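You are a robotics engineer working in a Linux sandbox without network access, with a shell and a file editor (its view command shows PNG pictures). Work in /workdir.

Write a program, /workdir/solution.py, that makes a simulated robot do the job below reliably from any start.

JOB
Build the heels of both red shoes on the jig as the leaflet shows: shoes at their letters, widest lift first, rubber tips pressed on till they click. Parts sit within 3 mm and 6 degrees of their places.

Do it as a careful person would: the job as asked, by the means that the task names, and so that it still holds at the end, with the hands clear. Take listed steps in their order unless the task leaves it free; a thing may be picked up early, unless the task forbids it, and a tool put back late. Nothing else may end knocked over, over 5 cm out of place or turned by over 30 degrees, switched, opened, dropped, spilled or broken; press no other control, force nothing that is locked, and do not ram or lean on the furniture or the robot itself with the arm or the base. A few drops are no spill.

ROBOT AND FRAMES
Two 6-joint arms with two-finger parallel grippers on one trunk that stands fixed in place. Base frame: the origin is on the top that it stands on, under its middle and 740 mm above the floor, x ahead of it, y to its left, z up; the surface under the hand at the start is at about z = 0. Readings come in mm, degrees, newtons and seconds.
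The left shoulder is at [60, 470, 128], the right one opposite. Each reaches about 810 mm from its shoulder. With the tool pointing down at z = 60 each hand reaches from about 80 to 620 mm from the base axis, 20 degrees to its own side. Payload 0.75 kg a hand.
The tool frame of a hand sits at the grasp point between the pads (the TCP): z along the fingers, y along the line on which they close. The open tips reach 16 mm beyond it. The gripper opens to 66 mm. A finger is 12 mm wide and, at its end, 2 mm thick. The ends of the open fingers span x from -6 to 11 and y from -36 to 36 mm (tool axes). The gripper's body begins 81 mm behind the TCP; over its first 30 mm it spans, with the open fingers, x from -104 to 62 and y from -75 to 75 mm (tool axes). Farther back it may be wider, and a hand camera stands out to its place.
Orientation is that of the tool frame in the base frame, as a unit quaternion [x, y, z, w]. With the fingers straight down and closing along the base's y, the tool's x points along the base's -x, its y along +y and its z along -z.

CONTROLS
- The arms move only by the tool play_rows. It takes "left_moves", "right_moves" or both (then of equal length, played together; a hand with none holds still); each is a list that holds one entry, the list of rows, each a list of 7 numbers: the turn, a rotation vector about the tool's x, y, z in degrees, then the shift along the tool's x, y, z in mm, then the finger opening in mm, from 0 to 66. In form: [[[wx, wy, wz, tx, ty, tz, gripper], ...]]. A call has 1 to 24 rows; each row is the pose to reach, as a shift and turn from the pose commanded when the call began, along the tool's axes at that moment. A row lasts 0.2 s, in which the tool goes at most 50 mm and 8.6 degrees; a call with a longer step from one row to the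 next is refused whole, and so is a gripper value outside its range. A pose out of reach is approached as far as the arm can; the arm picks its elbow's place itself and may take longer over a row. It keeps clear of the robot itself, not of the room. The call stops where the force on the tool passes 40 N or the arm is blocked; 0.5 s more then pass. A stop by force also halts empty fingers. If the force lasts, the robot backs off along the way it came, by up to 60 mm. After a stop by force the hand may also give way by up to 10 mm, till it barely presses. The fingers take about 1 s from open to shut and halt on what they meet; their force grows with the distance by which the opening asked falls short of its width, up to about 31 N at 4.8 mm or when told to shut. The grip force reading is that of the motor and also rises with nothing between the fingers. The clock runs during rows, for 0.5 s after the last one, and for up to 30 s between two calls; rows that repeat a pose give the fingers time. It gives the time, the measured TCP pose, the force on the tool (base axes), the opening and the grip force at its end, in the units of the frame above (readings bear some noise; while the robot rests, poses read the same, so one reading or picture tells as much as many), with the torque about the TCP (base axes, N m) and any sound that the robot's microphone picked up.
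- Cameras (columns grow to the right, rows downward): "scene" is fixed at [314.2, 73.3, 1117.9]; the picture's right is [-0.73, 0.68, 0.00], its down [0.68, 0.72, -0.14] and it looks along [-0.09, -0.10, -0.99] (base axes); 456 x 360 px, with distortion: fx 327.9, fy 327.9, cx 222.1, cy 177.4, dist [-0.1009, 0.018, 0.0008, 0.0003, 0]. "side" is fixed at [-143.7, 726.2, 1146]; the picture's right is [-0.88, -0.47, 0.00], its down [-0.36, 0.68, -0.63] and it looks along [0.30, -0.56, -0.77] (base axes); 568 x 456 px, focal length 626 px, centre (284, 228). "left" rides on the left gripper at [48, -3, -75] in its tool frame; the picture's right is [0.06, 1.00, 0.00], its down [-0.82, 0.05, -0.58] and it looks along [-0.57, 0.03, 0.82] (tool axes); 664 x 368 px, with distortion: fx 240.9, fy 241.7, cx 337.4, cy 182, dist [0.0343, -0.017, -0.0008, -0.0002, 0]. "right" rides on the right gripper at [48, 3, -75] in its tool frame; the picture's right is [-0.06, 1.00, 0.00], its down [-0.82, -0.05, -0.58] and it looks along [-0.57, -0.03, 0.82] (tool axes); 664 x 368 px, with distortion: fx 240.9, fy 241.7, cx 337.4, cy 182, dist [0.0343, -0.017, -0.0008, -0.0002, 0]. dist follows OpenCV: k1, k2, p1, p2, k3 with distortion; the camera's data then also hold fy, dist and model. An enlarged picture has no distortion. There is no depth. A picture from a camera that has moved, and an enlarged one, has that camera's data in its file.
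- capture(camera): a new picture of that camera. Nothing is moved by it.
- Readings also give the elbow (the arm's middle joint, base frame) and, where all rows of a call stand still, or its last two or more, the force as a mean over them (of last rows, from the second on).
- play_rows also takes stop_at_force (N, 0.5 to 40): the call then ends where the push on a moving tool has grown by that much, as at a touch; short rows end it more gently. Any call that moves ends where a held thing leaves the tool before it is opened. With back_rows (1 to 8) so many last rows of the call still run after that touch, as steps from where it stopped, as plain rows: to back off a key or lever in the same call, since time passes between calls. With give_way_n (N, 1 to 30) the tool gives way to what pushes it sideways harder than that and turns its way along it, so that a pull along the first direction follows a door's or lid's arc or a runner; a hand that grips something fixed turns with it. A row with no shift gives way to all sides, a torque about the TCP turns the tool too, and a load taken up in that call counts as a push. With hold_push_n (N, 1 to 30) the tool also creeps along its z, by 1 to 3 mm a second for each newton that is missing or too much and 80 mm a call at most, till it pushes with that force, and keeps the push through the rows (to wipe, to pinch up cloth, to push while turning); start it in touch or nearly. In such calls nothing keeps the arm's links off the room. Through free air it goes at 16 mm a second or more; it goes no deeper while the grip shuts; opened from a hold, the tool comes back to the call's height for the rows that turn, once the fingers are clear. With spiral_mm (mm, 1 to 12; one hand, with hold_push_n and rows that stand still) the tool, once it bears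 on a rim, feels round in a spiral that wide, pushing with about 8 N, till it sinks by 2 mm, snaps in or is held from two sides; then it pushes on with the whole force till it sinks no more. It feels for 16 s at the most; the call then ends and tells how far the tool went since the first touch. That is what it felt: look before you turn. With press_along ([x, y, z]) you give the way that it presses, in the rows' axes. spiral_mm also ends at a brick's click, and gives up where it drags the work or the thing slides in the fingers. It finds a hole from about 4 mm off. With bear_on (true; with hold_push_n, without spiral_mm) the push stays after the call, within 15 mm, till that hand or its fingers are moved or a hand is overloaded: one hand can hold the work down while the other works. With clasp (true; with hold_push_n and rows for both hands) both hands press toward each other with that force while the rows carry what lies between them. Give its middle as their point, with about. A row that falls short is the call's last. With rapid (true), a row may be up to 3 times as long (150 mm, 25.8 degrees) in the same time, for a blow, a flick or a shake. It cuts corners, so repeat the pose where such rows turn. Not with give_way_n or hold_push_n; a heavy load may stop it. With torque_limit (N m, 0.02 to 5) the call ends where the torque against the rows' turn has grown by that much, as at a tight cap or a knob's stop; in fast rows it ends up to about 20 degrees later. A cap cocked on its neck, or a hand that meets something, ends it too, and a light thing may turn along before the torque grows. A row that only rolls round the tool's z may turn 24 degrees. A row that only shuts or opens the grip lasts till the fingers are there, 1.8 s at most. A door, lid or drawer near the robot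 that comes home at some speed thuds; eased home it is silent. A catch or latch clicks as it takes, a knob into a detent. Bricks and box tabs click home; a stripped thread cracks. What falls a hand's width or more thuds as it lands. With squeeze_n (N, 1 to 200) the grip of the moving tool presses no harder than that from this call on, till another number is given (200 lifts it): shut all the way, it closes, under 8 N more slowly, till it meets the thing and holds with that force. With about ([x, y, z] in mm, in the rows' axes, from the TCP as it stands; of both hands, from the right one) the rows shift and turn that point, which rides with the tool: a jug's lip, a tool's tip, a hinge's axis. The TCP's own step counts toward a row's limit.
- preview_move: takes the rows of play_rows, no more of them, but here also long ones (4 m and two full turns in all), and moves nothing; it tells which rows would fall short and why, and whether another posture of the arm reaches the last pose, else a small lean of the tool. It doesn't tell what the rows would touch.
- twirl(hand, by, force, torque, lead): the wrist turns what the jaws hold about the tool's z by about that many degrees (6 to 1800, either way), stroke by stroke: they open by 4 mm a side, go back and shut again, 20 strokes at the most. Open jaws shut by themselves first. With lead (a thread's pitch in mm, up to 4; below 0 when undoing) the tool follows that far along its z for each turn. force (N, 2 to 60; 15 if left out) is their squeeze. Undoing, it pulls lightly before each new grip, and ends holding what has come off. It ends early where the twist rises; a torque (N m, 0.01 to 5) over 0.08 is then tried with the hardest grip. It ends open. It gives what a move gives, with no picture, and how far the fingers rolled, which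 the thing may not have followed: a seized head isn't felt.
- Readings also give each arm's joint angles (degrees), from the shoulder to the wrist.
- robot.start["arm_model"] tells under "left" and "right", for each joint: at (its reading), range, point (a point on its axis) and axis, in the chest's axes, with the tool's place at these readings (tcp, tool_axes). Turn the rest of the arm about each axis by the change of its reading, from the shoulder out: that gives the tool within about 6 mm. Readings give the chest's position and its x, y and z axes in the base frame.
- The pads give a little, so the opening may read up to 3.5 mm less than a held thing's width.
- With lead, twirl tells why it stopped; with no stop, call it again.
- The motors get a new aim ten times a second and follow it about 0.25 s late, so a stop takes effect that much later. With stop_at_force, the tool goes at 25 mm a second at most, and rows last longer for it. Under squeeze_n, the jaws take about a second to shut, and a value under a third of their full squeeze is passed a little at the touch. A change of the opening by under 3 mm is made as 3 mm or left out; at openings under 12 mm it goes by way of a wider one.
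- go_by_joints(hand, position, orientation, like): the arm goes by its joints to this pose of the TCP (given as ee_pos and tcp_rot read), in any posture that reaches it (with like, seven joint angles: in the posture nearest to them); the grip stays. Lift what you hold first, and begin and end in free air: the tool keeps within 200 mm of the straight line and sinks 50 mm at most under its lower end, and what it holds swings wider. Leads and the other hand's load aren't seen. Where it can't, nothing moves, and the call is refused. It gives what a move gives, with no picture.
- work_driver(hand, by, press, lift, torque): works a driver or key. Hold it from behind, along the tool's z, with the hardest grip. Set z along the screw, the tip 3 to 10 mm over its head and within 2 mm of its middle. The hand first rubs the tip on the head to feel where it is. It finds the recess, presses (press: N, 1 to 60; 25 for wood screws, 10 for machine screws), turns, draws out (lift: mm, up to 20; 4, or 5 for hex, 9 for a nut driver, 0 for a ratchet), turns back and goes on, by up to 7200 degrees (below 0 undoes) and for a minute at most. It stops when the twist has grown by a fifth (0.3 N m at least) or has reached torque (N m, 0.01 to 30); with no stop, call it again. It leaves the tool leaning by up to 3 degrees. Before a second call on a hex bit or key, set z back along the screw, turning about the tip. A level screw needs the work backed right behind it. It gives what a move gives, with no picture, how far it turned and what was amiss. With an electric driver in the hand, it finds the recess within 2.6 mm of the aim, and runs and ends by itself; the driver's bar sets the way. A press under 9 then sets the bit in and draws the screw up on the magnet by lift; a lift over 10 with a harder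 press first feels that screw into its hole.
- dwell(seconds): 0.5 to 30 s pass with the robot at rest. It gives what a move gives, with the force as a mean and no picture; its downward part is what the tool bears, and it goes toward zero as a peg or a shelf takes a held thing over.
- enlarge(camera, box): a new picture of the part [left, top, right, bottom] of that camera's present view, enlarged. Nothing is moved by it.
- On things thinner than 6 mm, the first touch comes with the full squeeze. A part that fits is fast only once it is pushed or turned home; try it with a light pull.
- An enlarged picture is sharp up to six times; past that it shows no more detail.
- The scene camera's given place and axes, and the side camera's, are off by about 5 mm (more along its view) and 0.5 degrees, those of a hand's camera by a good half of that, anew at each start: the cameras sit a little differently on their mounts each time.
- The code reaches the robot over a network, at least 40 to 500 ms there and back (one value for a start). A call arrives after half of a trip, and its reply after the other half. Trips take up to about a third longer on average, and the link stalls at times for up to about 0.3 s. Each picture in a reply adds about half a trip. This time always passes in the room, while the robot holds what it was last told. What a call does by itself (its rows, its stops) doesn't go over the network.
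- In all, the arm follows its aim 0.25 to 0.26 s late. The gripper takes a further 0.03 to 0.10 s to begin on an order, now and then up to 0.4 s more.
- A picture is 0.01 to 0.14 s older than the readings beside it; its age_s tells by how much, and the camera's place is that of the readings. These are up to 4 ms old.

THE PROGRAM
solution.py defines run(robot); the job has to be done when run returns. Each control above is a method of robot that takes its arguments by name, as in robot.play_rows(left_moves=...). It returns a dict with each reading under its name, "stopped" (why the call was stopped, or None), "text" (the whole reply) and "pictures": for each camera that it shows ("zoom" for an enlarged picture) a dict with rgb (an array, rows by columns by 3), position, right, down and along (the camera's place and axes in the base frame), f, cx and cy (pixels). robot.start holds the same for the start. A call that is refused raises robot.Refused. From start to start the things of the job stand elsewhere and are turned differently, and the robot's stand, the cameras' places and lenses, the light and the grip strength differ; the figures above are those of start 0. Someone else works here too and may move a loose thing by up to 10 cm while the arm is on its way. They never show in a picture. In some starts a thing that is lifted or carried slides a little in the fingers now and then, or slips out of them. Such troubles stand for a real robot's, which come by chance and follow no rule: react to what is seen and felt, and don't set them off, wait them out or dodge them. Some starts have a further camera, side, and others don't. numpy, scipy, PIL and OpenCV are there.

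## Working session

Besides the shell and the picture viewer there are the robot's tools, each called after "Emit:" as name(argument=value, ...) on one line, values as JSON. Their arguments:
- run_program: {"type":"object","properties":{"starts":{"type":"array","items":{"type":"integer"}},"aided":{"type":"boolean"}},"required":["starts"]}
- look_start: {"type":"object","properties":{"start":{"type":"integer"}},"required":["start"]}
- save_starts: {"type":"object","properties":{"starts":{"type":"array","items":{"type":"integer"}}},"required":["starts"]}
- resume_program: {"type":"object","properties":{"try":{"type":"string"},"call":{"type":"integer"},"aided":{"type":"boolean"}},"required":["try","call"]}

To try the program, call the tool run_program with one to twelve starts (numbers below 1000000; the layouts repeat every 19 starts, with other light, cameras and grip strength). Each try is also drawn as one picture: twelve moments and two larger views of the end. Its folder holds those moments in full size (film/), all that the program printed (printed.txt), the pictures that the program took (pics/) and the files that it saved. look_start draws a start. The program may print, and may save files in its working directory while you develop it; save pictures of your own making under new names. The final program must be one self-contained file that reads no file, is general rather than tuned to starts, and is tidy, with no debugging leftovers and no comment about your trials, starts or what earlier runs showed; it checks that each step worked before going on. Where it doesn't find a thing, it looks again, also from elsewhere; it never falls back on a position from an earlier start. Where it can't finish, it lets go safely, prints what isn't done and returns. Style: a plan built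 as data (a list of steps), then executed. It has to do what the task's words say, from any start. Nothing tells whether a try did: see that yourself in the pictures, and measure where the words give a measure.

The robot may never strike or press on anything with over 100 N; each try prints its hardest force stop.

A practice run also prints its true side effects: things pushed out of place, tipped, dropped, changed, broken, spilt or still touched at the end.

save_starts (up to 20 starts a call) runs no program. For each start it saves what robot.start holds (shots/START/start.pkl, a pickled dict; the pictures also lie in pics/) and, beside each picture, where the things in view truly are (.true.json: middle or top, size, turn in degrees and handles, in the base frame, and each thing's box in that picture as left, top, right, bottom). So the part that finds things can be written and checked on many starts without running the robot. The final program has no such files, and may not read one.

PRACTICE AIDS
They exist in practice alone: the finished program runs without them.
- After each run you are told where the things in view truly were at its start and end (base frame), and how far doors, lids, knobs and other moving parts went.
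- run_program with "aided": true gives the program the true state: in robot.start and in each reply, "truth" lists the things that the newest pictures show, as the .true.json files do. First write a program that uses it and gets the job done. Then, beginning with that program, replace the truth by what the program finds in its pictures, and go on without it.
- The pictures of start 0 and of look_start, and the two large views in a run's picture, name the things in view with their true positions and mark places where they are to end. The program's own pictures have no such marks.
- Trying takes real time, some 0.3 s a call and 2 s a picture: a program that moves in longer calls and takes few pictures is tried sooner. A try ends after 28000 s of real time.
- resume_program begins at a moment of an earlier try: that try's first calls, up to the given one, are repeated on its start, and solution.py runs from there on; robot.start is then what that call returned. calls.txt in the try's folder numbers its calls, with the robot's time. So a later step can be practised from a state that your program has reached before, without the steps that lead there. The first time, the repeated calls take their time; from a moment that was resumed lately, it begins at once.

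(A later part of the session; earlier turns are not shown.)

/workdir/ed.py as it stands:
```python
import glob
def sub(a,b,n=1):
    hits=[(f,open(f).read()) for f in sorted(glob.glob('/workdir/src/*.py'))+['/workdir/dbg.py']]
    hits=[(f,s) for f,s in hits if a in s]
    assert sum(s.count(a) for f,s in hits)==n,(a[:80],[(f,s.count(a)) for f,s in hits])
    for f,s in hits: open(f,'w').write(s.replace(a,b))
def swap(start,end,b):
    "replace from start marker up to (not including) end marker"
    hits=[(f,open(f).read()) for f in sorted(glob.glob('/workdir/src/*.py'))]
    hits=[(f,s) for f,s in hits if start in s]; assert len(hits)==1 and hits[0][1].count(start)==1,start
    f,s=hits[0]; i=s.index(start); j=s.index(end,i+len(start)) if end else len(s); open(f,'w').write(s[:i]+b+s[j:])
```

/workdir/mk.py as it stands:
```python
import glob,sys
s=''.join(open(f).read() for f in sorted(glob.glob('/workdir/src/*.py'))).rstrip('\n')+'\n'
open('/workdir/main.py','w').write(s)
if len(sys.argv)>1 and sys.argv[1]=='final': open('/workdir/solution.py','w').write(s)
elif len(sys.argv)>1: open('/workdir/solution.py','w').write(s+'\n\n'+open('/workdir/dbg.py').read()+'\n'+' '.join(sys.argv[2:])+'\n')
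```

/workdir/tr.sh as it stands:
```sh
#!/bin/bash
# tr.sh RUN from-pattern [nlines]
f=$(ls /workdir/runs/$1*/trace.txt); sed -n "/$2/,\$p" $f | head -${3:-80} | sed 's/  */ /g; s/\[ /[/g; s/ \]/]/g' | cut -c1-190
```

```bash
cd /workdir; ./tr.sh 010 'STEP set the left' 170 | grep -v 'board n'
```

```text
STEP set the left shoe on the jig call 22
 play left 14 t57 [315.3 163.9 167.2] ypr[-0.9 -12.3 0.2] trail [-0.9 -2. 6.1] F [0.7 -1.1 2.8] w 66.0 
PIC 8 left call 24 tool [315.1 164. 167.3] ypr[-0.9 -12.2 0.1] cpu 24
 + left shoe n95 sup0.89 sur0 col0.42 in room [259.3 169.6 95.9] ypr[-0.1 -0.2 0.1] sd [0.2 0.2 0.2 1.3 1.1 0.6]
 play left 10 t61 [316.4 166.6 130.6] ypr[0.2 -12.2 0.3] trail [-1.4 -2. 6.6] F [0.6 -2. 2.4] w 66.0 
PIC 9 left call 26 tool [316.3 166.6 130.5] ypr[0.2 -12.1 0.2] cpu 25
 + left shoe n98 sup0.97 sur2 col0.43 in room [259.4 169.6 95.8] ypr[-0.1 -0.1 0.] sd [0.1 0.1 0.2 1.3 1.1 0.5]
 play left 10 t64 [317.3 165. 128.8] ypr[-0.1 -12.1 -0.] trail [-1.4 -3. 5.5] F [-0.2 -0.7 2.5] w 66.0 
PIC 10 left call 28 tool [317.1 165.2 128.6] ypr[-0.1 -12. -0.1] cpu 25
 + left shoe n98 sup0.96 sur0 col0.43 in room [259.4 169.6 95.8] ypr[-0.1 -0.1 0.1] sd [0.1 0.1 0.2 1.3 1.1 0.4]
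 play left 10 t68 [318.1 166.5 98.2] ypr[0. -12. 0.2] trail [-0.4 -2.9 5.7] F [-0.4 -1.3 2.7] w 66.0 
 == lower 0.2 miss [0.8 0.5 0.2]
PIC 11 left call 30 tool [317.6 166.7 98.5] ypr[-0. -12. 0.] cpu 26
 + left shoe n101 sup0.97 sur1 col0.44 in room [259.5 169.7 95.8] ypr[-0.1 -0.1 0.1] sd [0.1 0.1 0.2 1.3 1.1 0.4]
 play left 1 t70 [317.9 166.5 97.5] ypr[0. -12. 0.2] trail [-0.5 -2.7 5.2] F [0.2 -0.9 5.1] w 51.3 
 play left 9 t72 [318. 166.6 168.] ypr[0.1 -12. -0.] trail [0. 0. 0.] F [-0.3 1.3 -2.] w 0.0 stopped in row 9 (left hand): the held thing left the tool; the commanded pose is now the measure
 play left 1 t74 [318.7 166.1 168.3] ypr[-0. -12.3 -0.3] trail [0.7 -0.5 0.3] F [-0.1 -0.2 -0.2] w 66.0 
 play left 5 t76 [262. 171.9 222.7] ypr[0.3 0.7 1.8] trail [0.1 0.7 -8.5] F [0.1 0.4 -3.1] w 66.0 
PIC 12 left call 35 tool [261.7 172.1 223.2] ypr[0.2 0.8 1.7] cpu 26
 + left shoe n139 sup0.78 sur2 col0.58 in room [258.5 165.3 112.6] ypr[2.5 5. 4.3] sd [0.3 0.3 0.2 1.3 1.1 0.8]
 play left 11 t81 [317.5 163.3 174.9] ypr[1.5 -7. 4.5] trail [-0.8 -3.4 4.] F [0.2 -1.2 1.9] w 66.0 
PIC 13 left call 37 tool [317.1 163.4 175.] ypr[1.6 -7. 4.3] cpu 29
 + left shoe n95 sup0.87 sur0 col0.42 in room [258.7 165.6 113.3] ypr[2.4 5.2 4.4] sd [0.2 0.2 0.2 1.3 1.1 0.6]
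 play left 10 t84 [317. 163.9 142.2] ypr[1.5 -6.7 4.5] trail [-0.2 -4.1 4.4] F [-1.3 0.1 2.9] w 66.0 
PIC 14 left call 39 tool [316.6 163.7 142.1] ypr[1.6 -6.6 4.4] cpu 29
 + left shoe n102 sup0.96 sur1 col0.42 in room [258.8 165.6 113.4] ypr[2.4 5.3 4.5] sd [0.1 0.1 0.2 1.3 1.1 0.5]
 play left 10 t88 [317.8 164.6 110.8] ypr[1.8 -6.7 4.6] trail [1.2 -4.2 5.4] F [0.8 -1.2 1.5] w 66.0 
 == lower 1.1 miss [1.1 0.2 1.1]
PIC 15 left call 41 tool [317.7 164.6 111.] ypr[1.7 -6.7 4.5] cpu 30
 + left shoe n100 sup0.96 sur2 col0.44 in room [258.8 165.6 113.3] ypr[2.4 5.3 4.5] sd [0.1 0.1 0.2 1.3 1.1 0.4]
 play left 1 t90 [317.4 164.9 109.9] ypr[1.8 -6.6 4.6] trail [1.1 -3.8 4.6] F [0. -0.6 5.7] w 51.3 
 play left 9 t92 [318. 165. 179.1] ypr[1.4 -6.3 4.7] trail [-2. -0.5 -13.3] F [-1.4 -1.2 -8.5] w 51.3 
PIC 16 left call 44 tool [318.2 164.8 179.6] ypr[1.3 -6.4 4.5] cpu 30
 + left shoe n95 sup0.91 sur0 col0.42 in hand [-57.3 3.5 9.7] ypr[-0.4 12. -0.2] sd [0.2 0.2 0.2 0.6 0.6 0.6]
 play left 17 t98 [302.6 19.6 165.1] ypr[-0.1 -11.8 0.8] trail [-2.7 -2.8 0.7] F [0.1 -0.6 -1.2] w 51.3 
PIC 17 left call 46 tool [302.5 19.5 164.9] ypr[-0.1 -11.7 0.6] cpu 31
 + left shoe n94 sup0.88 sur1 col0.41 in hand [-57.1 3.5 10.] ypr[-0.4 12.3 -0.3] sd [0.2 0.2 0.2 0.6 0.6 0.6]
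 play left 10 t101 [303.9 18.7 146.1] ypr[-0.2 -12.2 0.1] trail [-2.2 -3.1 1.1] F [0.4 -1.9 -0.3] w 51.3 
PIC 18 left call 48 tool [303.4 18.8 146.3] ypr[-0.3 -12.2 0.] cpu 32
 + left shoe n92 sup0.91 sur3 col0.41 in hand [-57.1 3.5 10.1] ypr[-0.4 12.4 -0.3] sd [0.2 0.2 0.2 0.6 0.6 0.6]
 play left 12 t104 [305.4 19.8 114.6] ypr[-0. -13.1 0.2] trail [-0.2 -2.4 13.2] F [-1.1 0.4 14.7] w 51.3 
 == lower -0.0 miss [2. 0.8 -0.]
PIC 19 left call 50 tool [305.4 19.8 114.7] ypr[-0. -13.1 0.] cpu 32
 + left shoe n93 sup0.94 sur1 col0.42 in hand [-57.1 3. 10.8] ypr[0.2 12.9 0.] sd [0.2 0.2 0.2 0.6 0.6 0.6]
 play left 1 t106 [306. 17.4 107.2] ypr[0.1 -12.9 0.1] trail [0.3 -4.7 5.7] F [0.2 -0.9 3.4] w 66.0 
 play left 8 t108 [307.8 17. 163.9] ypr[-0.3 -13.3 0.7] trail [-1.5 -0.7 -13.] F [-0.7 0.2 -3.8] w 66.0 
PIC 20 left call 53 tool [307.6 16.9 164.3] ypr[-0.3 -13.3 0.6] cpu 32
 + left shoe n94 sup0.99 sur0 col0.42 in jig [-83.1 51.1 111.9] ypr[0.8 -0.1 -0.] sd [0.2 0.2 0.1 0.5 0.4 0.8]
 play left 12 t112 [291. 328.9 236.9] ypr[0.5 -0.2 -0.2] trail [1.6 -4.2 -1.3] F [3.3 -2.9 1.6] w 66.0 
STEP set the right shoe on the jig call 54
 play right 14 t115 [319.3 -221.5 160.9] ypr[1.1 -11.7 -1.5] trail [0. 0.5 1.2] F [0.7 0.5 2.2] w 66.0 
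PIC 21 right call 56 tool [319.6 -221.4 161.] ypr[1.2 -11.7 -1.5] cpu 33
 + right shoe n102 sup0.88 sur0 col0.41 in room [261.4 -222.6 94.7] ypr[0.5 -0.2 -0.5] sd [0.2 0.2 0.2 1.3 1.1 0.5]
 play right 10 t119 [320.4 -218.7 129.7] ypr[0.4 -12.2 -0.4] trail [1.1 0.2 2.2] F [-0.5 0. 1.9] w 66.0 
PIC 22 right call 58 tool [320.8 -218.6 129.6] ypr[0.5 -12.1 -0.4] cpu 34
 + right shoe n104 sup0.91 sur4 col0.41 in room [261.6 -222.4 94.4] ypr[0.6 -0.2 -0.5] sd [0.1 0.1 0.2 1.3 1.1 0.5]
 play right 10 t122 [318.9 -217.1 128.4] ypr[0.8 -12.1 -0.5] trail [0.4 1.2 2.2] F [0.4 1.8 2.5] w 66.0 
PIC 23 right call 60 tool [319.2 -217.1 128.5] ypr[0.8 -12. -0.5] cpu 34
 + right shoe n105 sup0.89 sur1 col0.41 in room [261.7 -222.3 94.3] ypr[0.6 -0.2 -0.5] sd [0.1 0.1 0.2 1.3 1. 0.4]
 play right 10 t125 [319.8 -218.8 96.1] ypr[0.4 -12.1 -0.3] trail [0.6 0.6 2.] F [0.3 0.4 2.] w 66.0 
 == lower -0.2 miss [0.1 -0.8 -0.2]
PIC 24 right call 62 tool [320.2 -218.9 96.3] ypr[0.5 -12. -0.4] cpu 34
 + right shoe n90 sup0.90 sur2 col0.40 in room [261.6 -222.2 94.3] ypr[0.6 -0.2 -0.4] sd [0.1 0.1 0.2 1.3 1. 0.4]
 play right 1 t127 [319.3 -219.3 95.2] ypr[0.3 -11.8 -0.5] trail [0.1 0.5 1.] F [-0.3 1.4 5.] w 51.3 
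 play right 9 t130 [318.6 -220.4 164.] ypr[0.4 -11.5 -0.8] trail [-2.2 -2.9 -15.7] F [-1.4 -0.2 -6.8] w 51.3 
PIC 25 right call 65 tool [318.9 -220.2 163.9] ypr[0.5 -11.4 -0.8] cpu 35
 + right shoe n83 sup0.88 sur1 col0.41 in hand [-57.2 -4.3 11.] ypr[0.9 11.5 0.9] sd [0.2 0.2 0.2 0.6 0.6 0.6]
 play right 17 t134 [300.7 -80.2 163.5] ypr[-1.2 -10.8 -1.5] trail [-2.5 -0.3 -2.7] F [0.3 1.5 -0.2] w 51.3 
PIC 26 right call 67 tool [301. -79.9 163.4] ypr[-1.1 -10.7 -1.6] cpu 36
 + right shoe n82 sup0.90 sur0 col0.41 in hand [-57.2 -4.3 11.2] ypr[0.9 11.7 1.] sd [0.2 0.2 0.2 0.6 0.6 0.6]
 play right 10 t138 [302.9 -78.1 144.3] ypr[-1. -11.8 -1.] trail [-2.9 0.1 -2.5] F [1.5 1.8 -0.7] w 51.3 
PIC 27 right call 69 tool [303.4 -78.1 144.2] ypr[-0.9 -11.7 -0.9] cpu 36
 + right shoe n82 sup0.94 sur4 col0.42 in hand [-57.2 -4.3 11.3] ypr[0.9 11.7 1.] sd [0.2 0.2 0.2 0.6 0.6 0.6]
 play right 12 t141 [304.3 -78.8 112.1] ypr[-1.2 -12.2 -0.6] trail [-1.8 -0.3 8.5] F [-3.3 -1.6 16.2] w 51.3 
 == lower -1.0 miss [1.2 -0.2 -1.]
PIC 28 right call 71 tool [304.9 -78.6 111.9] ypr[-1.1 -12.2 -0.6] cpu 36
 + right shoe n81 sup0.95 sur0 col0.43 in hand [-57.1 -4.3 11.5] ypr[0.9 11.8 1.] sd [0.2 0.2 0.2 0.6 0.6 0.6]
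 play right 1 t143 [304.6 -78.2 104.4] ypr[-1.2 -12.2 -0.7] trail [-1.5 0.3 0.8] F [-0.3 1.6 1.6] w 66.0 
 play right 8 t145 [307.2 -78.5 162.1] ypr[-1.2 -12.3 -1.5] trail [-1.3 -2.3 -15.8] F [0.5 -0.5 -3.8] w 66.0 
PIC 29 right call 74 tool [307.9 -78.6 162.1] ypr[-1.1 -12.2 -1.4] cpu 37
 + right shoe n102 sup0.91 sur0 col0.41 in jig [-81.6 -52. 110.8] ypr[-0.2 -0.3 -0.2] sd [0.5 0.3 0.3 1.7 1.8 2.4]
 play right 10 t148 [292.8 -329.8 241.4] ypr[-0.5 -0.4 0.1] trail [1.4 0.7 -2.2] F [4.1 2.9 2.9] w 66.0 
STEP put the brown lift on the left shoe call 75
 play left 17 t152 [354.3 269. 85.7] ypr[1.1 -0.5 -0.6] trail [2. -4. 4.2] F [0. -1.5 1.5] w 66.0 
PIC 30 left call 77 tool [354.3 269.1 85.9] ypr[1. -0.5 -0.7] cpu 37
 + left brown lift n79 sup0.97 sur0 col0.57 in room [342.9 269.6 15.8] ypr[-0. -1.7 -0.] sd [0.7 0.7 0.5 2.3 1.9 1.8]
 play left 10 t156 [353.7 269. 48.9] ypr[-0.1 -0.2 -0.1] trail [3.3 -5. 4.4] F [0.3 -0.5 2.4] w 66.0 
PIC 31 left call 79 tool [353.6 268.7 48.7] ypr[-0.1 -0.2 -0.2] cpu 38
 + left brown lift n82 sup0.93 sur1 col0.57 in room [343. 269.6 15.5] ypr[-0. -1.6 -0.1] sd [0.5 0.5 0.4 2.2 1.8 1.7]
 play left 7 t158 [352.1 268.8 33.] ypr[-0. 0.4 -0.1] trail [2.6 -5.8 4.] F [0.4 -0.8 2.3] w 66.0 
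 == lower -0.2 miss [-0.9 -0.8 -0.2]
PIC 32 left call 81 tool [351.8 268.8 33.2] ypr[-0.1 0.3 -0.2] cpu 38
 + left brown lift n83 sup0.94 sur3 col0.57 in room [343.3 269.5 15.8] ypr[0. -1.2 0.1] sd [0.4 0.4 0.4 2.2 1.8 1.7]
 play left 1 t160 [352.4 268.6 32.9] ypr[-0.1 0.4 -0.1] trail [2.6 -5.9 3.8] F [1.1 -1.1 6.] w 53.1 
 play left 6 t162 [351.8 268.1 63.2] ypr[-0.5 0.9 0.] trail [-3.5 -1.1 -8.6] F [-1.2 0. -3.9] w 53.1 
PIC 33 left call 84 tool [351.5 268.1 63.6] ypr[-0.4 0.9 -0.1] cpu 38
 + left brown lift n71 sup0.76 sur1 col0.57 in hand [-8.8 -0.1 -17.4] ypr[0.2 -2.1 0.4] sd [0.5 0.5 0.3 0.6 0.6 0.6]
 play left 23 t167 [256.3 23.5 173.8] ypr[0.2 1.8 0.4] trail [-0.6 -2. 3.2] F [-1.8 3.2 -1.1] w 53.1 
PIC 34 left call 86 tool [256.1 23.5 173.8] ypr[0.3 1.8 0.3] cpu 39
 + left shoe n83 sup0.96 sur3 col0.35 in jig [-83.1 51.2 112.3] ypr[0.7 -0.1 0.] sd [0.2 0.1 0.1 0.4 0.4 0.6]
 + left brown lift n71 sup0.77 sur0 col0.67 in hand [-8.8 -0.1 -17.5] ypr[0.1 -2.1 0.6] sd [0.5 0.4 0.3 0.6 0.6 0.6]
 play left 10 t171 [255.8 21.2 168.4] ypr[0.2 1.9 -1.] trail [-0.5 -3.2 4.3] F [-1.5 0. 1.4] w 53.1 
PIC 35 left call 88 tool [255.6 21. 168.6] ypr[0.2 1.9 -1.1] cpu 39
 + left brown lift n71 sup0.77 sur0 col0.68 in hand [-8.8 -0.1 -17.5] ypr[0.1 -2.2 0.5] sd [0.4 0.4 0.3 0.6 0.6 0.6]
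 play left 10 t174 [254.6 23. 165.7] ypr[0.1 2.2 -0.3] trail [-1.4 -2.5 2.7] F [-1.7 4.2 -1.2] w 53.1 
PIC 36 left call 90 tool [254.3 23. 166.1] ypr[0.1 2.3 -0.4] cpu 40
 + left brown lift n71 sup0.76 sur0 col0.67 in hand [-8.8 -0.1 -17.5] ypr[0.1 -2.3 0.5] sd [0.4 0.3 0.3 0.6 0.6 0.6]
 play left 10 t177 [255.6 21.8 169.] ypr[0.1 2. -1.] trail [-1.3 -3.1 4.4] F [-1.5 2.5 0.] w 53.1 
PIC 37 left call 92 tool [255.4 21.9 169.2] ypr[0.1 2. -1.] cpu 40
 + left brown lift n71 sup0.77 sur0 col0.68 in hand [-8.8 -0.1 -17.5] ypr[0.1 -2.3 0.5] sd [0.3 0.3 0.3 0.6 0.6 0.6]
 play left 13 t181 [256.1 22.6 129.8] ypr[0.1 2.3 -1.] trail [-0.6 -3.3 10.2] F [-0.3 0.2 8.6] w 53.1 
 == lower -0.1 miss [0.6 0.3 -0.1]
PIC 38 left call 94 tool [256. 22.6 130.] ypr[0. 2.2 -1.1] cpu 41
 + left shoe n64 sup0.83 sur8 col0.23 in jig [-83.2 51.5 112.1] ypr[0.6 -0.1 -0.] sd [0.1 0.1 0.1 0.2 0.2 0.2]
 + left brown lift n62 sup0.69 sur4 col0.66 in hand [-8.8 -0.1 -17.5] ypr[0.1 -2.5 0.5] sd [0.3 0.3 0.3 0.6 0.6 0.6]
 play left 1 t183 [256.3 22.4 123.8] ypr[-0.1 2.2 -0.6] trail [-0. -3.5 4.6] F [1.1 -1.4 2.4] w 66.0 
 play left 8 t185 [257.4 21.8 178.6] ypr[-0.7 2.6 -0.2] trail [-1.8 -0.5 -6.9] F [-1.8 4.8 -3.5] w 66.0 
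PIC 39 left call 97 tool [257.4 21.9 179.1] ypr[-0.8 2.6 -0.3] cpu 41
 + left shoe n133 sup0.96 sur2 col0.46 in jig [-83.3 51.8 112.] ypr[0.1 -0.1 -0.2] sd [0.2 0.1 0.1 0.2 0.2 0.3]
 + left brown lift n68 sup0.91 sur5 col0.75 in left shoe [-0.2 -0.4 0.4] ypr[1.1 -0.6 2.6] sd [0.8 1. 0.3 0.2 0.2 0.4]
 play left 11 t189 [290.1 327.5 236.1] ypr[-0.4 0.7 -0.8] trail [1.4 -4.3 -0.2] F [3.2 -3.9 2.] w 66.0 
STEP put the brown lift on the right shoe call 98
 play right 19 t193 [444.9 -404. 86.8] ypr[-0.7 -0.1 0.7] trail [1.4 2. 1.2] F [-1.6 0.5 0.6] w 66.0 
PIC 40 right call 100 tool [445.2 -404.2 86.6] ypr[-0.6 -0.1 0.8] cpu 42
 + right brown lift n79 sup0.87 sur1 col0.49 in room [429.7 -404.5 15.3] ypr[0.6 -1.2 -0.3] sd [0.7 0.7 0.5 2.5 2. 1.9]
 play right 10 t197 [440. -405.5 48.5] ypr[0.4 0.2 0.1] trail [1.9 0.8 1.7] F [-0.3 -0.5 1.6] w 66.0 
PIC 41 right call 102 tool [440.6 -405.1 48.1] ypr[0.5 0.1 0.2] cpu 43
 + right brown lift n83 sup0.95 sur4 col0.44 in room [429.7 -403.6 15.] ypr[0.4 -1.4 -0.1] sd [0.4 0.5 0.4 2.4 1.9 1.8]
 play right 10 t200 [439.1 -402.3 46.3] ypr[0.7 0.4 0.2] trail [1.3 1.9 0.6] F [-1.9 0.7 1.4] w 66.0 
PIC 42 right call 104 tool [439.5 -402.3 45.6] ypr[0.8 0.5 0.2] cpu 43
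 + right brown lift n83 sup0.96 sur4 col0.47 in room [429.7 -403.9 15.] ypr[0.5 -1.4 -0.1] sd [0.4 0.5 0.4 2.4 1.9 1.8]
 play right 6 t202 [441.5 -402.3 35.5] ypr[0.8 0. 0.1] trail [3.2 3.2 3.5] F [0.2 0.9 1.3] w 66.0 
 == lower 3.0 miss [1.9 1.3 3.]
PIC 43 right call 106 tool [441.6 -402.4 35.3] ypr[0.8 0.1 0.2] cpu 43
 + right brown lift n81 sup1.00 sur4 col0.45 in room [429.7 -403.7 15.2] ypr[0.5 -1.3 -0.1] sd [0.3 0.4 0.4 2.4 1.9 1.8]
 play right 1 t204 [441.7 -403. 34.7] ypr[0.4 0.1 0.2] trail [3.2 2.4 2.7] F [-0.3 0.6 3.4] w 52.8 
 play right 6 t206 [442.1 -404.4 68.5] ypr[0.5 0.4 -0.2] trail [-3.7 -0.4 -9.8] F [-0.5 -0.5 -3.5] w 52.8 
PIC 44 right call 109 tool [442.3 -404.2 68.2] ypr[0.6 0.5 -0.1] cpu 44
 + right brown lift n72 sup0.86 sur0 col0.46 in hand [-12.3 -0.2 -19.4] ypr[-0.1 -2. -0.2] sd [0.5 0.4 0.3 0.6 0.6 0.6]
 play right 26 t213 [257.6 -84.8 175.3] ypr[-0.8 1.2 -1.] trail [-1.7 -1.5 -2.3] F [-2.7 -2.5 -1.] w 51.9 
PIC 45 right call 112 tool [258. -84.7 175.1] ypr[-0.7 1.2 -0.9] cpu 44
 + right shoe n85 sup0.86 sur9 col0.39 in jig [-83.3 -51.7 112.1] ypr[-0.1 -0.1 0.] sd [0.1 0.1 0. 0.2 0.2 0.2]
 + right brown lift n73 sup0.59 sur3 col0.63 in hand [-12.6 -0.3 -19.5] ypr[-0.7 -1.6 -0.1] sd [0.5 0.5 0.4 0.6 0.6 0.6]
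 play right 10 t216 [259.7 -80.6 172.4] ypr[0.1 1.3 0.9] trail [-0.4 -1.2 0.8] F [0.7 1.3 1.5] w 51.9 
PIC 46 right call 114 tool [259.8 -80.3 171.9] ypr[0.1 1.5 0.9] cpu 45
 + right brown lift n71 sup0.58 sur1 col0.64 in hand [-12.7 -0.3 -19.5] ypr[-0.9 -1.5 0.2] sd [0.5 0.4 0.4 0.6 0.6 0.6]
 play right 10 t220 [256.8 -79.7 167.] ypr[0.3 1.4 -0.2] trail [-2. -0.2 -1.6] F [-0.9 0.5 1.5] w 51.9 
PIC 47 right call 116 tool [257.4 -79.6 166.] ypr[0.4 1.5 -0.2] cpu 46
 + right brown lift n71 sup0.58 sur2 col0.65 in hand [-12.7 -0.3 -19.7] ypr[-0.9 -1.4 0.1] sd [0.4 0.4 0.3 0.6 0.6 0.6]
 play right 10 t222 [253.9 -80.2 175.6] ypr[-0.3 2. -0.1] trail [0. 0. 0.] F [1.2 2.1 0.3] w 0.0 stopped in row 3 (right hand): the held thing left the tool; the commanded pose is now the me
left bias [-0.9 -0.8 0. 4.2 -0.5 -1.5] mount [0.4 0.1 -0. 1.5 1.6 -0.7] fingers [-0. 0. 0. -0.1 -0.1 -0.] stand [-0.1 0.3 -0. 1.1 -0.2 0.1] lag [-0.5 0.1 0.7 0.4 -0. -0.6] slack [0.4 0.5 1.2
right bias [-0.1 0.3 -0.3 -1.6 2.2 -1.9] mount [-0.3 -0.3 -0.1 -0.4 -1. 2.1] fingers [0.1 -0.3 -0. 0. -0.2 -0.3] stand [0. -0.1 -0. 0. -1.3 -0.3] lag [-0.5 0.5 -1. 0.5 0.9 -0.4] slack [0.6 0
```

```bash
cd /workdir && ls && wc -l src/*.py dbg.py mk.py ed.py
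```

```text
__pycache__
ba0.py
ba1.py
dbg.py
dev.py
ed.py
fitfing.py
fitrest.py
fitsole.py
geo.py
lay.py
main.py
mk.py
mont.py
pics
runs
shots
solution.py
src
start0
t1.py
t2.py
t3.py
t4.py
t5.py
t6.py
t7.py
t8.py
t9.py
tmp
tr.sh
v.py
view.py
  117 src/a_geometry.py
  193 src/b_shapes.py
  100 src/c_belief.py
  246 src/d_vision.py
  164 src/e_arm.py
  253 src/f_job.py
   82 dbg.py
    5 mk.py
   11 ed.py
 1171 total
```

```bash
cd /workdir && cat src/a_geometry.py src/b_shapes.py src/c_belief.py
```

```text
"""Builds the heels of both red shoes on the heeling jig.

Each hand works on the shoe and the parts of its own side. The hand cameras fit outline models of
the things to every picture, and one Kalman filter turns these fits into the poses of the things and
the errors of the arms. The job itself is the list PLAN at the end of the file.

Lengths are in mm, angles in degrees. A pose is a 4 x 4 matrix; a twist is a turn and a shift.
"""
from collections import namedtuple
from functools import cached_property

import cv2
import numpy as np
from numpy.linalg import inv, norm
from scipy.spatial import ConvexHull
from scipy.spatial.transform import Rotation

DEG = np.pi / 180
SIDES = {"left": 1, "right": -1}


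class Setback(Exception):
    """A step did not work out."""


# ---------------------------------------------------------------- geometry

def compose(rotation, shift):
    result = np.eye(4)
    result[:3, :3], result[:3, 3] = rotation, shift
    return result


def pose(x=0.0, y=0.0, z=0.0, yaw=0.0, pitch=0.0, roll=0.0):
    return compose(Rotation.from_euler("ZYX", [yaw, pitch, roll], degrees=True).as_matrix(), [x, y, z])


def hand_pose(x, y, z, lean=0.0, yaw=0.0):
    """The tool pointing down, its fingers leaning ahead by lean."""
    return pose(x, y, z, yaw, 180 - lean)


def raised(frame, height):
    return pose(z=height) @ frame


def heading(frame):
    return np.arctan2(frame[1, 0], frame[0, 0]) / DEG


def levelled(frame):
    return pose(*frame[:3, 3], yaw=heading(frame))


def tilt(frame):
    return np.arccos(np.clip(frame[2, 2], -1, 1)) / DEG


def turn_of(frame):
    return Rotation.from_matrix(frame[:3, :3]).as_rotvec(degrees=True)


def turned(frames, vectors):
    return vectors @ np.swapaxes(frames[..., :3, :3], -1, -2)


def placed(frames, points):
    return turned(frames, points) + frames[..., None, :3, 3]


def unit(vectors):
    return vectors / (norm(vectors, axis=-1, keepdims=True) + 1e-12)


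def skew(vectors):
    return np.cross(np.eye(3), vectors[..., None, :])


def screw_terms(turns):
    """The rotation for these turns, and the matrix that takes a twist's shift to the pose's."""
    cross = skew(turns * DEG)
    square = cross @ cross
    angle = np.maximum(norm(turns, axis=-1) * DEG, 1e-4)[..., None, None]
    sine, versine = np.sin(angle) / angle, (1 - np.cos(angle)) / angle ** 2
    return (np.eye(3) + sine * cross + versine * square,
            np.eye(3) + versine * cross + (1 - sine) / angle ** 2 * square)


def exp(twists):
    rotation, sweep = screw_terms(twists[..., :3])
    result = np.zeros(twists.shape[:-1] + (4, 4))
    result[..., :3, :3], result[..., :3, 3:], result[..., 3, 3] = rotation, sweep @ twists[..., 3:, None], 1
    return result


def log(frame):
    turn = turn_of(frame)
    return np.r_[turn, np.linalg.solve(screw_terms(turn)[1], frame[:3, 3])]


def adjoint(frame):
    """Takes twists from the frame's axes to those of its parent."""
    result = np.zeros((6, 6))
    result[:3, :3] = result[3:, 3:] = frame[:3, :3]
    result[3:, :3] = DEG * skew(frame[:3, 3]) @ frame[:3, :3]
    return result


def between(start, end, pace, turn_pace=6.0):
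    """Poses on the straight way from start to end, setting off and arriving gently."""
    turn, shift = turn_of(inv(start) @ end), end[:3, 3] - start[:3, 3]
    steps = int(np.ceil(max(norm(shift) / pace, norm(turn) / turn_pace))) + 2
    speeds = np.minimum(np.minimum(np.arange(steps), np.arange(steps)[::-1]) * 0.35 + 0.35, 1)
    return [compose(start[:3, :3] @ Rotation.from_rotvec(turn * part, degrees=True).as_matrix(),
                    start[:3, 3] + shift * part) for part in np.cumsum(speeds) / speeds.sum()]


# ---------------------------------------------------------------- what the things look like

UP = np.array([0.0, 0.0, 1.0])

# Colours as log(red / green), log(green / blue) and brightness.
COLOURS = {"steel": (0.01, 0.0, 95), "wood": (0.10, 0.23, 210), "tan": (0.19, 0.30, 190),
           "red": (1.35, -0.05, 130), "brown": (0.38, 0.25, 110), "cream": (0.06, 0.14, 215),
           "orange": (0.50, 0.62, 175), "grey": (0.04, 0.01, 150), "black": (-0.05, -0.02, 42)}

# Half outlines of the parts' top faces (x, then y), from the middle between the two holes.
PARTS = {
    "brown lift": ([-28.5, -26.7, -22.8, -17.5, -8.8, 2.4, 25.3], [7.8, 13.6, 18.2, 21.85, 24.85, 26.45, 25.75]),
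    "cream lift": ([-27.0, -25.0, -21.55, -16.7, -8.35, 2.2, 24.0], [7.4, 12.6, 17.0, 20.4, 23.2, 24.7, 24.1]),
    "orange lift": ([-25.4, -23.6, -20.4, -15.6, -7.9, 2.1, 22.5], [6.8, 11.5, 15.7, 18.9, 21.5, 22.95, 22.35]),
    "grey lift": ([-23.9, -22.3, -19.2, -14.7, -7.4, 2.0, 21.2], [6.3, 10.7, 14.6, 17.6, 20.0, 21.3, 20.7]),
    "rubber tip": ([-22.4, -20.9, -18.0, -13.7, -6.9, 1.85, 19.9], [5.8, 10.1, 13.6, 16.4, 18.6, 19.9, 19.35]),
}
TIP = "rubber tip"
LAYER = 7.0
PIN_X, PIN_HEIGHT = 10.0, 32.5

# The left sole, from the heel seat between the pins: x, its two borders in y, and its height.
SOLE = np.array([
    [-29.8, 8.9, -9.0, 0], [-27.6, 14.8, -14.9, 0], [-24.0, 19.4, -19.5, 0], [-18.8, 23.0, -23.1, 0],
    [-11.8, 25.5, -25.6, 0], [-3.8, 27.3, -27.5, 0], [4.2, 27.9, -28.1, 0], [14.2, 27.6, -27.7, 0],
    [24.2, 27.0, -27.7, 0], [34.2, 25.7, -28.3, 0.4], [44.2, 24.6, -29.3, 2.8], [54.2, 23.6, -30.3, 6.7],
    [64.2, 23.1, -30.7, 11.8], [74.2, 24.5, -31.7, 17.2], [84.2, 28.1, -34.3, 22.7], [94.2, 32.1, -36.5, 27.6],
    [104.2, 35.7, -38.1, 31.4], [114.2, 39.4, -39.8, 33.6], [124.2, 41.6, -40.2, 34], [134.2, 41.8, -38.9, 34],
    [146.2, 41.2, -37.0, 34], [158.2, 40.1, -34.4, 34], [170.2, 37.9, -30.7, 34], [182.2, 35.1, -26.9, 34],
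    [190.2, 32.4, -22.9, 34], [197.2, 24.2, -15.0, 34]])
SOLE_THICKNESS = 3.4
LAST_UNDERSIDE = ([-30, -15, 45, 110, 150, 197], [-55, -80, -80, -15, 0, 10])
SEAT_ON_JIG, SEAT_ON_BOARD = (-84.0, 52.0, 112.0), (-83.0, -87.4, 96.0)

# Borders of the letters as (up, right) in letter heights, with the paint on their left.
LETTERS = {
    "left": [[(0, 0), (0, 0.73), (0.15, 0.73), (0.15, 0.185), (1, 0.185), (1, 0), (0, 0)]],
    "right": [[(0.76, 0.85), (0.9, 0.78), (1, 0.55), (1, 0), (0, 0), (0, 0.19), (0.39, 0.19), (0.39, 0.43),
               (0, 0.67), (0, 0.89), (0.42, 0.63)],
              [(0.53, 0.5), (0.53, 0.19), (0.86, 0.19), (0.86, 0.5)]],
}


def outline(x, left, right, z):
    """A closed outline, counter-clockwise from above, from the two borders of a face."""
    x, left, right, z = np.broadcast_arrays(x, left, right, z)
    return np.r_[np.c_[x, right, z], np.c_[x, left, z][::-1]].astype(float)


def circle(x, y, z, radius, corners=12):
    angles = (np.arange(corners) + 0.5) * 2 * np.pi / corners
    return np.c_[x + radius * np.cos(angles), y + radius * np.sin(angles), np.full(corners, z)]


class Shape:
    """Samples of a thing's edges and colours, and the convex solids with which it hides others.

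    An edge shows where just one of the two faces that meet in it is turned to the camera. A top
    rim also shows as a crease where the wall under it looks wide enough.
    """

    def __init__(self, spacing):
        self.spacing = spacing
        self.samples, self.solids, self.patches = [], [], []

    def edge(self, start, end, face, other_face, painted=False, wall=0.0, spacing=None):
        length = norm(end - start)
        count = max(1, round(length / (spacing or self.spacing)))
        for part in (np.arange(count) + 0.5) / count:
            self.samples.append(np.r_[start + (end - start) * part, unit(end - start), face, other_face,
                                      painted, wall, length / count])

    def prism(self, top, bottom, rims=True, corners=False, solid=True):
        ahead = np.roll(top, -1, axis=0) - top
        walls = unit(np.cross(ahead, top - bottom))
        for i in range(len(top)):
            j = (i + 1) % len(top)
            if rims:
                lid = unit(np.cross([ahead[i, 0], 0, ahead[i, 2]], [0, ahead[i, 0], 0]) + 1e-6 * UP)
                self.edge(top[i], top[j], lid, walls[i], wall=norm(top[i] - bottom[i]))
                self.edge(bottom[i], bottom[j], -lid, walls[i])
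            if corners:
                self.edge(top[i], bottom[i], walls[i - 1], walls[i])
        if solid:
            self.solid(np.r_[top, bottom])

    def paint(self, border, spacing):
        """The border of a dark mark on a level face; the mark lies on its left."""
        for start, end in zip(border, border[1:]):
            self.edge(start, end, UP, -UP, painted=True, spacing=spacing)

    def letter(self, side, x, y, z, height):
        for border in LETTERS[side]:
            self.paint(np.array([(x + up * height, y - right * height, z) for up, right in border]), height / 5)

    def solid(self, points):
        self.solids.append(np.unique(ConvexHull(points).equations.round(3), axis=0))

    def patch(self, colour, points, facing=UP, weight=1.0):
        """Points that have this colour, or with a negative weight points that lack it."""
        self.patches.append((colour, points, np.broadcast_to(facing, points.shape), weight / len(points)))

    def finished(self):
        table = np.array(self.samples)
        self.points, self.along, self.face, self.other_face = np.split(table[:, :12], 4, axis=1)
        self.painted, self.wall, self.length = table[:, 12] > 0, table[:, 13], table[:, 14]
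        return self


def plate_shape(half_x, half_y, top, colour):
    shape = Shape(spacing=9)
    rim = outline([-half_x, half_x], half_y, -half_y, top)
    shape.prism(rim, rim * [1, 1, 0])
    ring = circle(0, 0, 0, 1, 24)
    ring *= [half_x, half_y, 0] / abs(ring).max(axis=1, keepdims=True)
    shape.patch(colour, np.r_[ring * 0.9, ring[::3] * 0.5] + top * UP)
    shape.patch(colour, ring * 1.12, weight=-0.6)
    return shape


def jig_shape():
    shape = plate_shape(120, 100, 9, "steel")
    for sign in SIDES.values():
        x, y = SEAT_ON_JIG[0] + PIN_X, sign * SEAT_ON_JIG[1]
        shape.prism(circle(x, y, 31.7, 10.9), circle(x, y, 9, 10.9), corners=True)
        shape.prism(circle(x, y, 51, 3.8), circle(x, y, 32, 3.8), rims=False, corners=True)
        rest = outline([68.5, 101.8], sign * 54.2 + 28.2, sign * 54.2 - 28.2, 116)
        shape.prism(rest, rest - 107 * UP, rims=False, corners=True)
    shape.letter("left", -15.3, 62.6, 9, 31.6)
    shape.letter("left", -114.2, 58.9, 9, 20.6)
    shape.letter("right", -15.3, -40.1, 9, 31.6)
    shape.letter("right", -113.6, -43.9, 9, 20.6)
    return shape.finished()


def board_shape(side):
    shape = plate_shape(125, 135, 8, "wood")
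    middle = SIDES[side] * SEAT_ON_BOARD[1]
    post = outline([66, 105], middle + 29, middle - 29, 102)
    shape.solid(np.r_[post, post - 94 * UP])
    return shape.finished()


def shoe_shape(side):
    shape = Shape(spacing=5)
    x, left, right, z = SOLE.T
    if side == "right":
        left, right = -right, -left
    sole = outline(x, left, right, z)
    shape.prism(sole, sole - SOLE_THICKNESS * UP, solid=False)
    for pin in (-PIN_X, PIN_X):
        shape.prism(circle(pin, 0, PIN_HEIGHT - 3, 2.55), circle(pin, 0, 3, 2.55), rims=False, corners=True)
    shape.letter(side, 133.3, {"left": 10.7, "right": 7.5}[side], 34, 25.2)
    under = np.c_[sole[:, :2], np.interp(sole[:, 0], *LAST_UNDERSIDE)]
    for start, end in ((-30, 35), (34, 65), (64, 115), (114, 198)):
        piece = (sole[:, 0] > start) & (sole[:, 0] < end)
        shape.solid(np.r_[sole[piece], under[piece]])
    shape.patch("tan", outline(x, left - 8, right + 8, z)[3::2])
    wall = sole[::2] - 14 * UP
    shape.patch("red", wall, facing=unit(wall * [0, 1, 0]), weight=0.6)
    return shape.finished()


def part_shape(name):
    shape = Shape(spacing=4)
    x, y = np.array(PARTS[name])
    top = outline(x, y, -y, LAYER)
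    shape.prism(top, top * [1.04, 1.04, 0])
    if name != TIP:
        for hole in (-PIN_X, PIN_X):
            rim = circle(hole, 0, LAYER, 2.95, 10)
            shape.paint(np.r_[rim, rim[:1]], 2)
    colour = "black" if name == TIP else name.split()[0]
    shape.patch(colour, top * [0.75, 0.75, 1])
    shape.patch(colour, top * [1.35, 1.35, 0.5], weight=-0.5)
    return shape.finished()


def finger_lines(sign, opening):
    """The line along a finger that borders it in its camera's picture: outer side, tip, inner side."""
    line = np.array([[12.25, 11.56, -5], [8.2, 0.98, 17], [8.2, 0, 16.7], [-1.9, -0.1, 16.7], [-17.06, 4.1, -25]])
    return (line + [0, opening / 2, 0]) * [1, sign, 1]


def finger_shape(opening):
    shape = Shape(spacing=2.5)
    for sign in (1, -1):
        line = finger_lines(sign, opening)
        for i in (0, 2, 3):
            shape.edge(line[i], line[i + 1], -UP, UP)
    return shape.finished()


# ---------------------------------------------------------------- what is known, and how well

def spread(tip, yaw, across, height):
    """Standard deviations of a pose's six errors."""
    return np.array([tip, tip, yaw, across, across, height], float)


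class Belief:
    """One Gaussian over the errors of all poses and joint offsets, six numbers for each."""

    def __init__(self):
        self.blocks, self.cov = [], np.zeros((0, 0))

    def add(self, block, deviations):
        block.belief, block.at = self, slice(len(self.cov), len(self.cov) + 6)
        self.blocks.append(block)
        self.cov = np.pad(self.cov, (0, 6))
        self.loosen(block, deviations)
        return block

    def loosen(self, block, deviations, keep=1.0):
        self.cov[block.at] *= keep
        self.cov[:, block.at] *= keep
        self.cov[block.at, block.at] += np.diag(np.square(deviations))

    def absorb(self, relation, measured, information, pull):
        """Takes in a fitted pose; relation() gives that pose as believed, with its Jacobian."""
        before = [block.value for block in self.blocks]
        change = np.zeros(len(self.cov))
        for _ in range(6):
            believed, jacobian = relation()
            miss = log(believed @ inv(measured)) - jacobian @ change
            if np.any(change) and norm(miss + jacobian @ change - expected) < 0.02:
                break
            cross = self.cov @ jacobian.T
            gain = cross @ inv(np.eye(6) + information @ jacobian @ cross)
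            change = gain @ (pull - information @ miss)
            expected = miss + jacobian @ change
            for block, value in zip(self.blocks, before):
                block.value = block.moved(value, change[block.at])
        self.cov -= gain @ information @ cross.T
        self.cov = (self.cov + self.cov.T) / 2


class Offsets:
    """By how much an arm's joints stand off their readings."""

    def __init__(self):
        self.value = np.zeros(6)

    @staticmethod
    def moved(value, change):
        return value + change


class Frame:
    """An uncertain pose, given in its parent's frame, or in the room's if it has none."""

    def __init__(self, value, parent=None):
        self.value, self.parent = value, parent

    @staticmethod
    def moved(value, change):
        return value @ exp(change)

    def state(self):
        """The pose in the room, and the Jacobian of its twist over the belief's errors."""
        base, jacobian = self.parent.state() if self.parent else (np.eye(4), np.zeros((6, len(self.belief.cov))))
        own = base @ self.value
        jacobian[:, self.at] += adjoint(own)
        return own, jacobian

    @property
    def pose(self):
        return self.parent.pose @ self.value if self.parent else self.value

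    def seen_from(self, other):
        (own, jacobian), (base, base_jacobian) = self.state(), other.state()
        return inv(base) @ own, adjoint(inv(base)) @ (jacobian - base_jacobian)

    def hand_to(self, parent):
        """Lets the frame ride on another parent from now on."""
        own, jacobian = self.seen_from(parent) if parent else self.state()
        mix = np.eye(len(self.belief.cov))
        mix[self.at] = adjoint(inv(own)) @ jacobian
        self.belief.cov = mix @ self.belief.cov @ mix.T
        self.value, self.parent = own, parent


class Thing(Frame):
    def __init__(self, name, shape, parent=None, landmark=False):
        super().__init__(np.eye(4), parent)
        self.name, self.shape, self.landmark, self.found = name, shape, landmark, False

    def suppose(self, value, deviations, parent=None):
        """Forgets where the thing was and starts from a guess."""
        self.value, self.parent = value, parent
        self.belief.loosen(self, deviations, keep=0)
```

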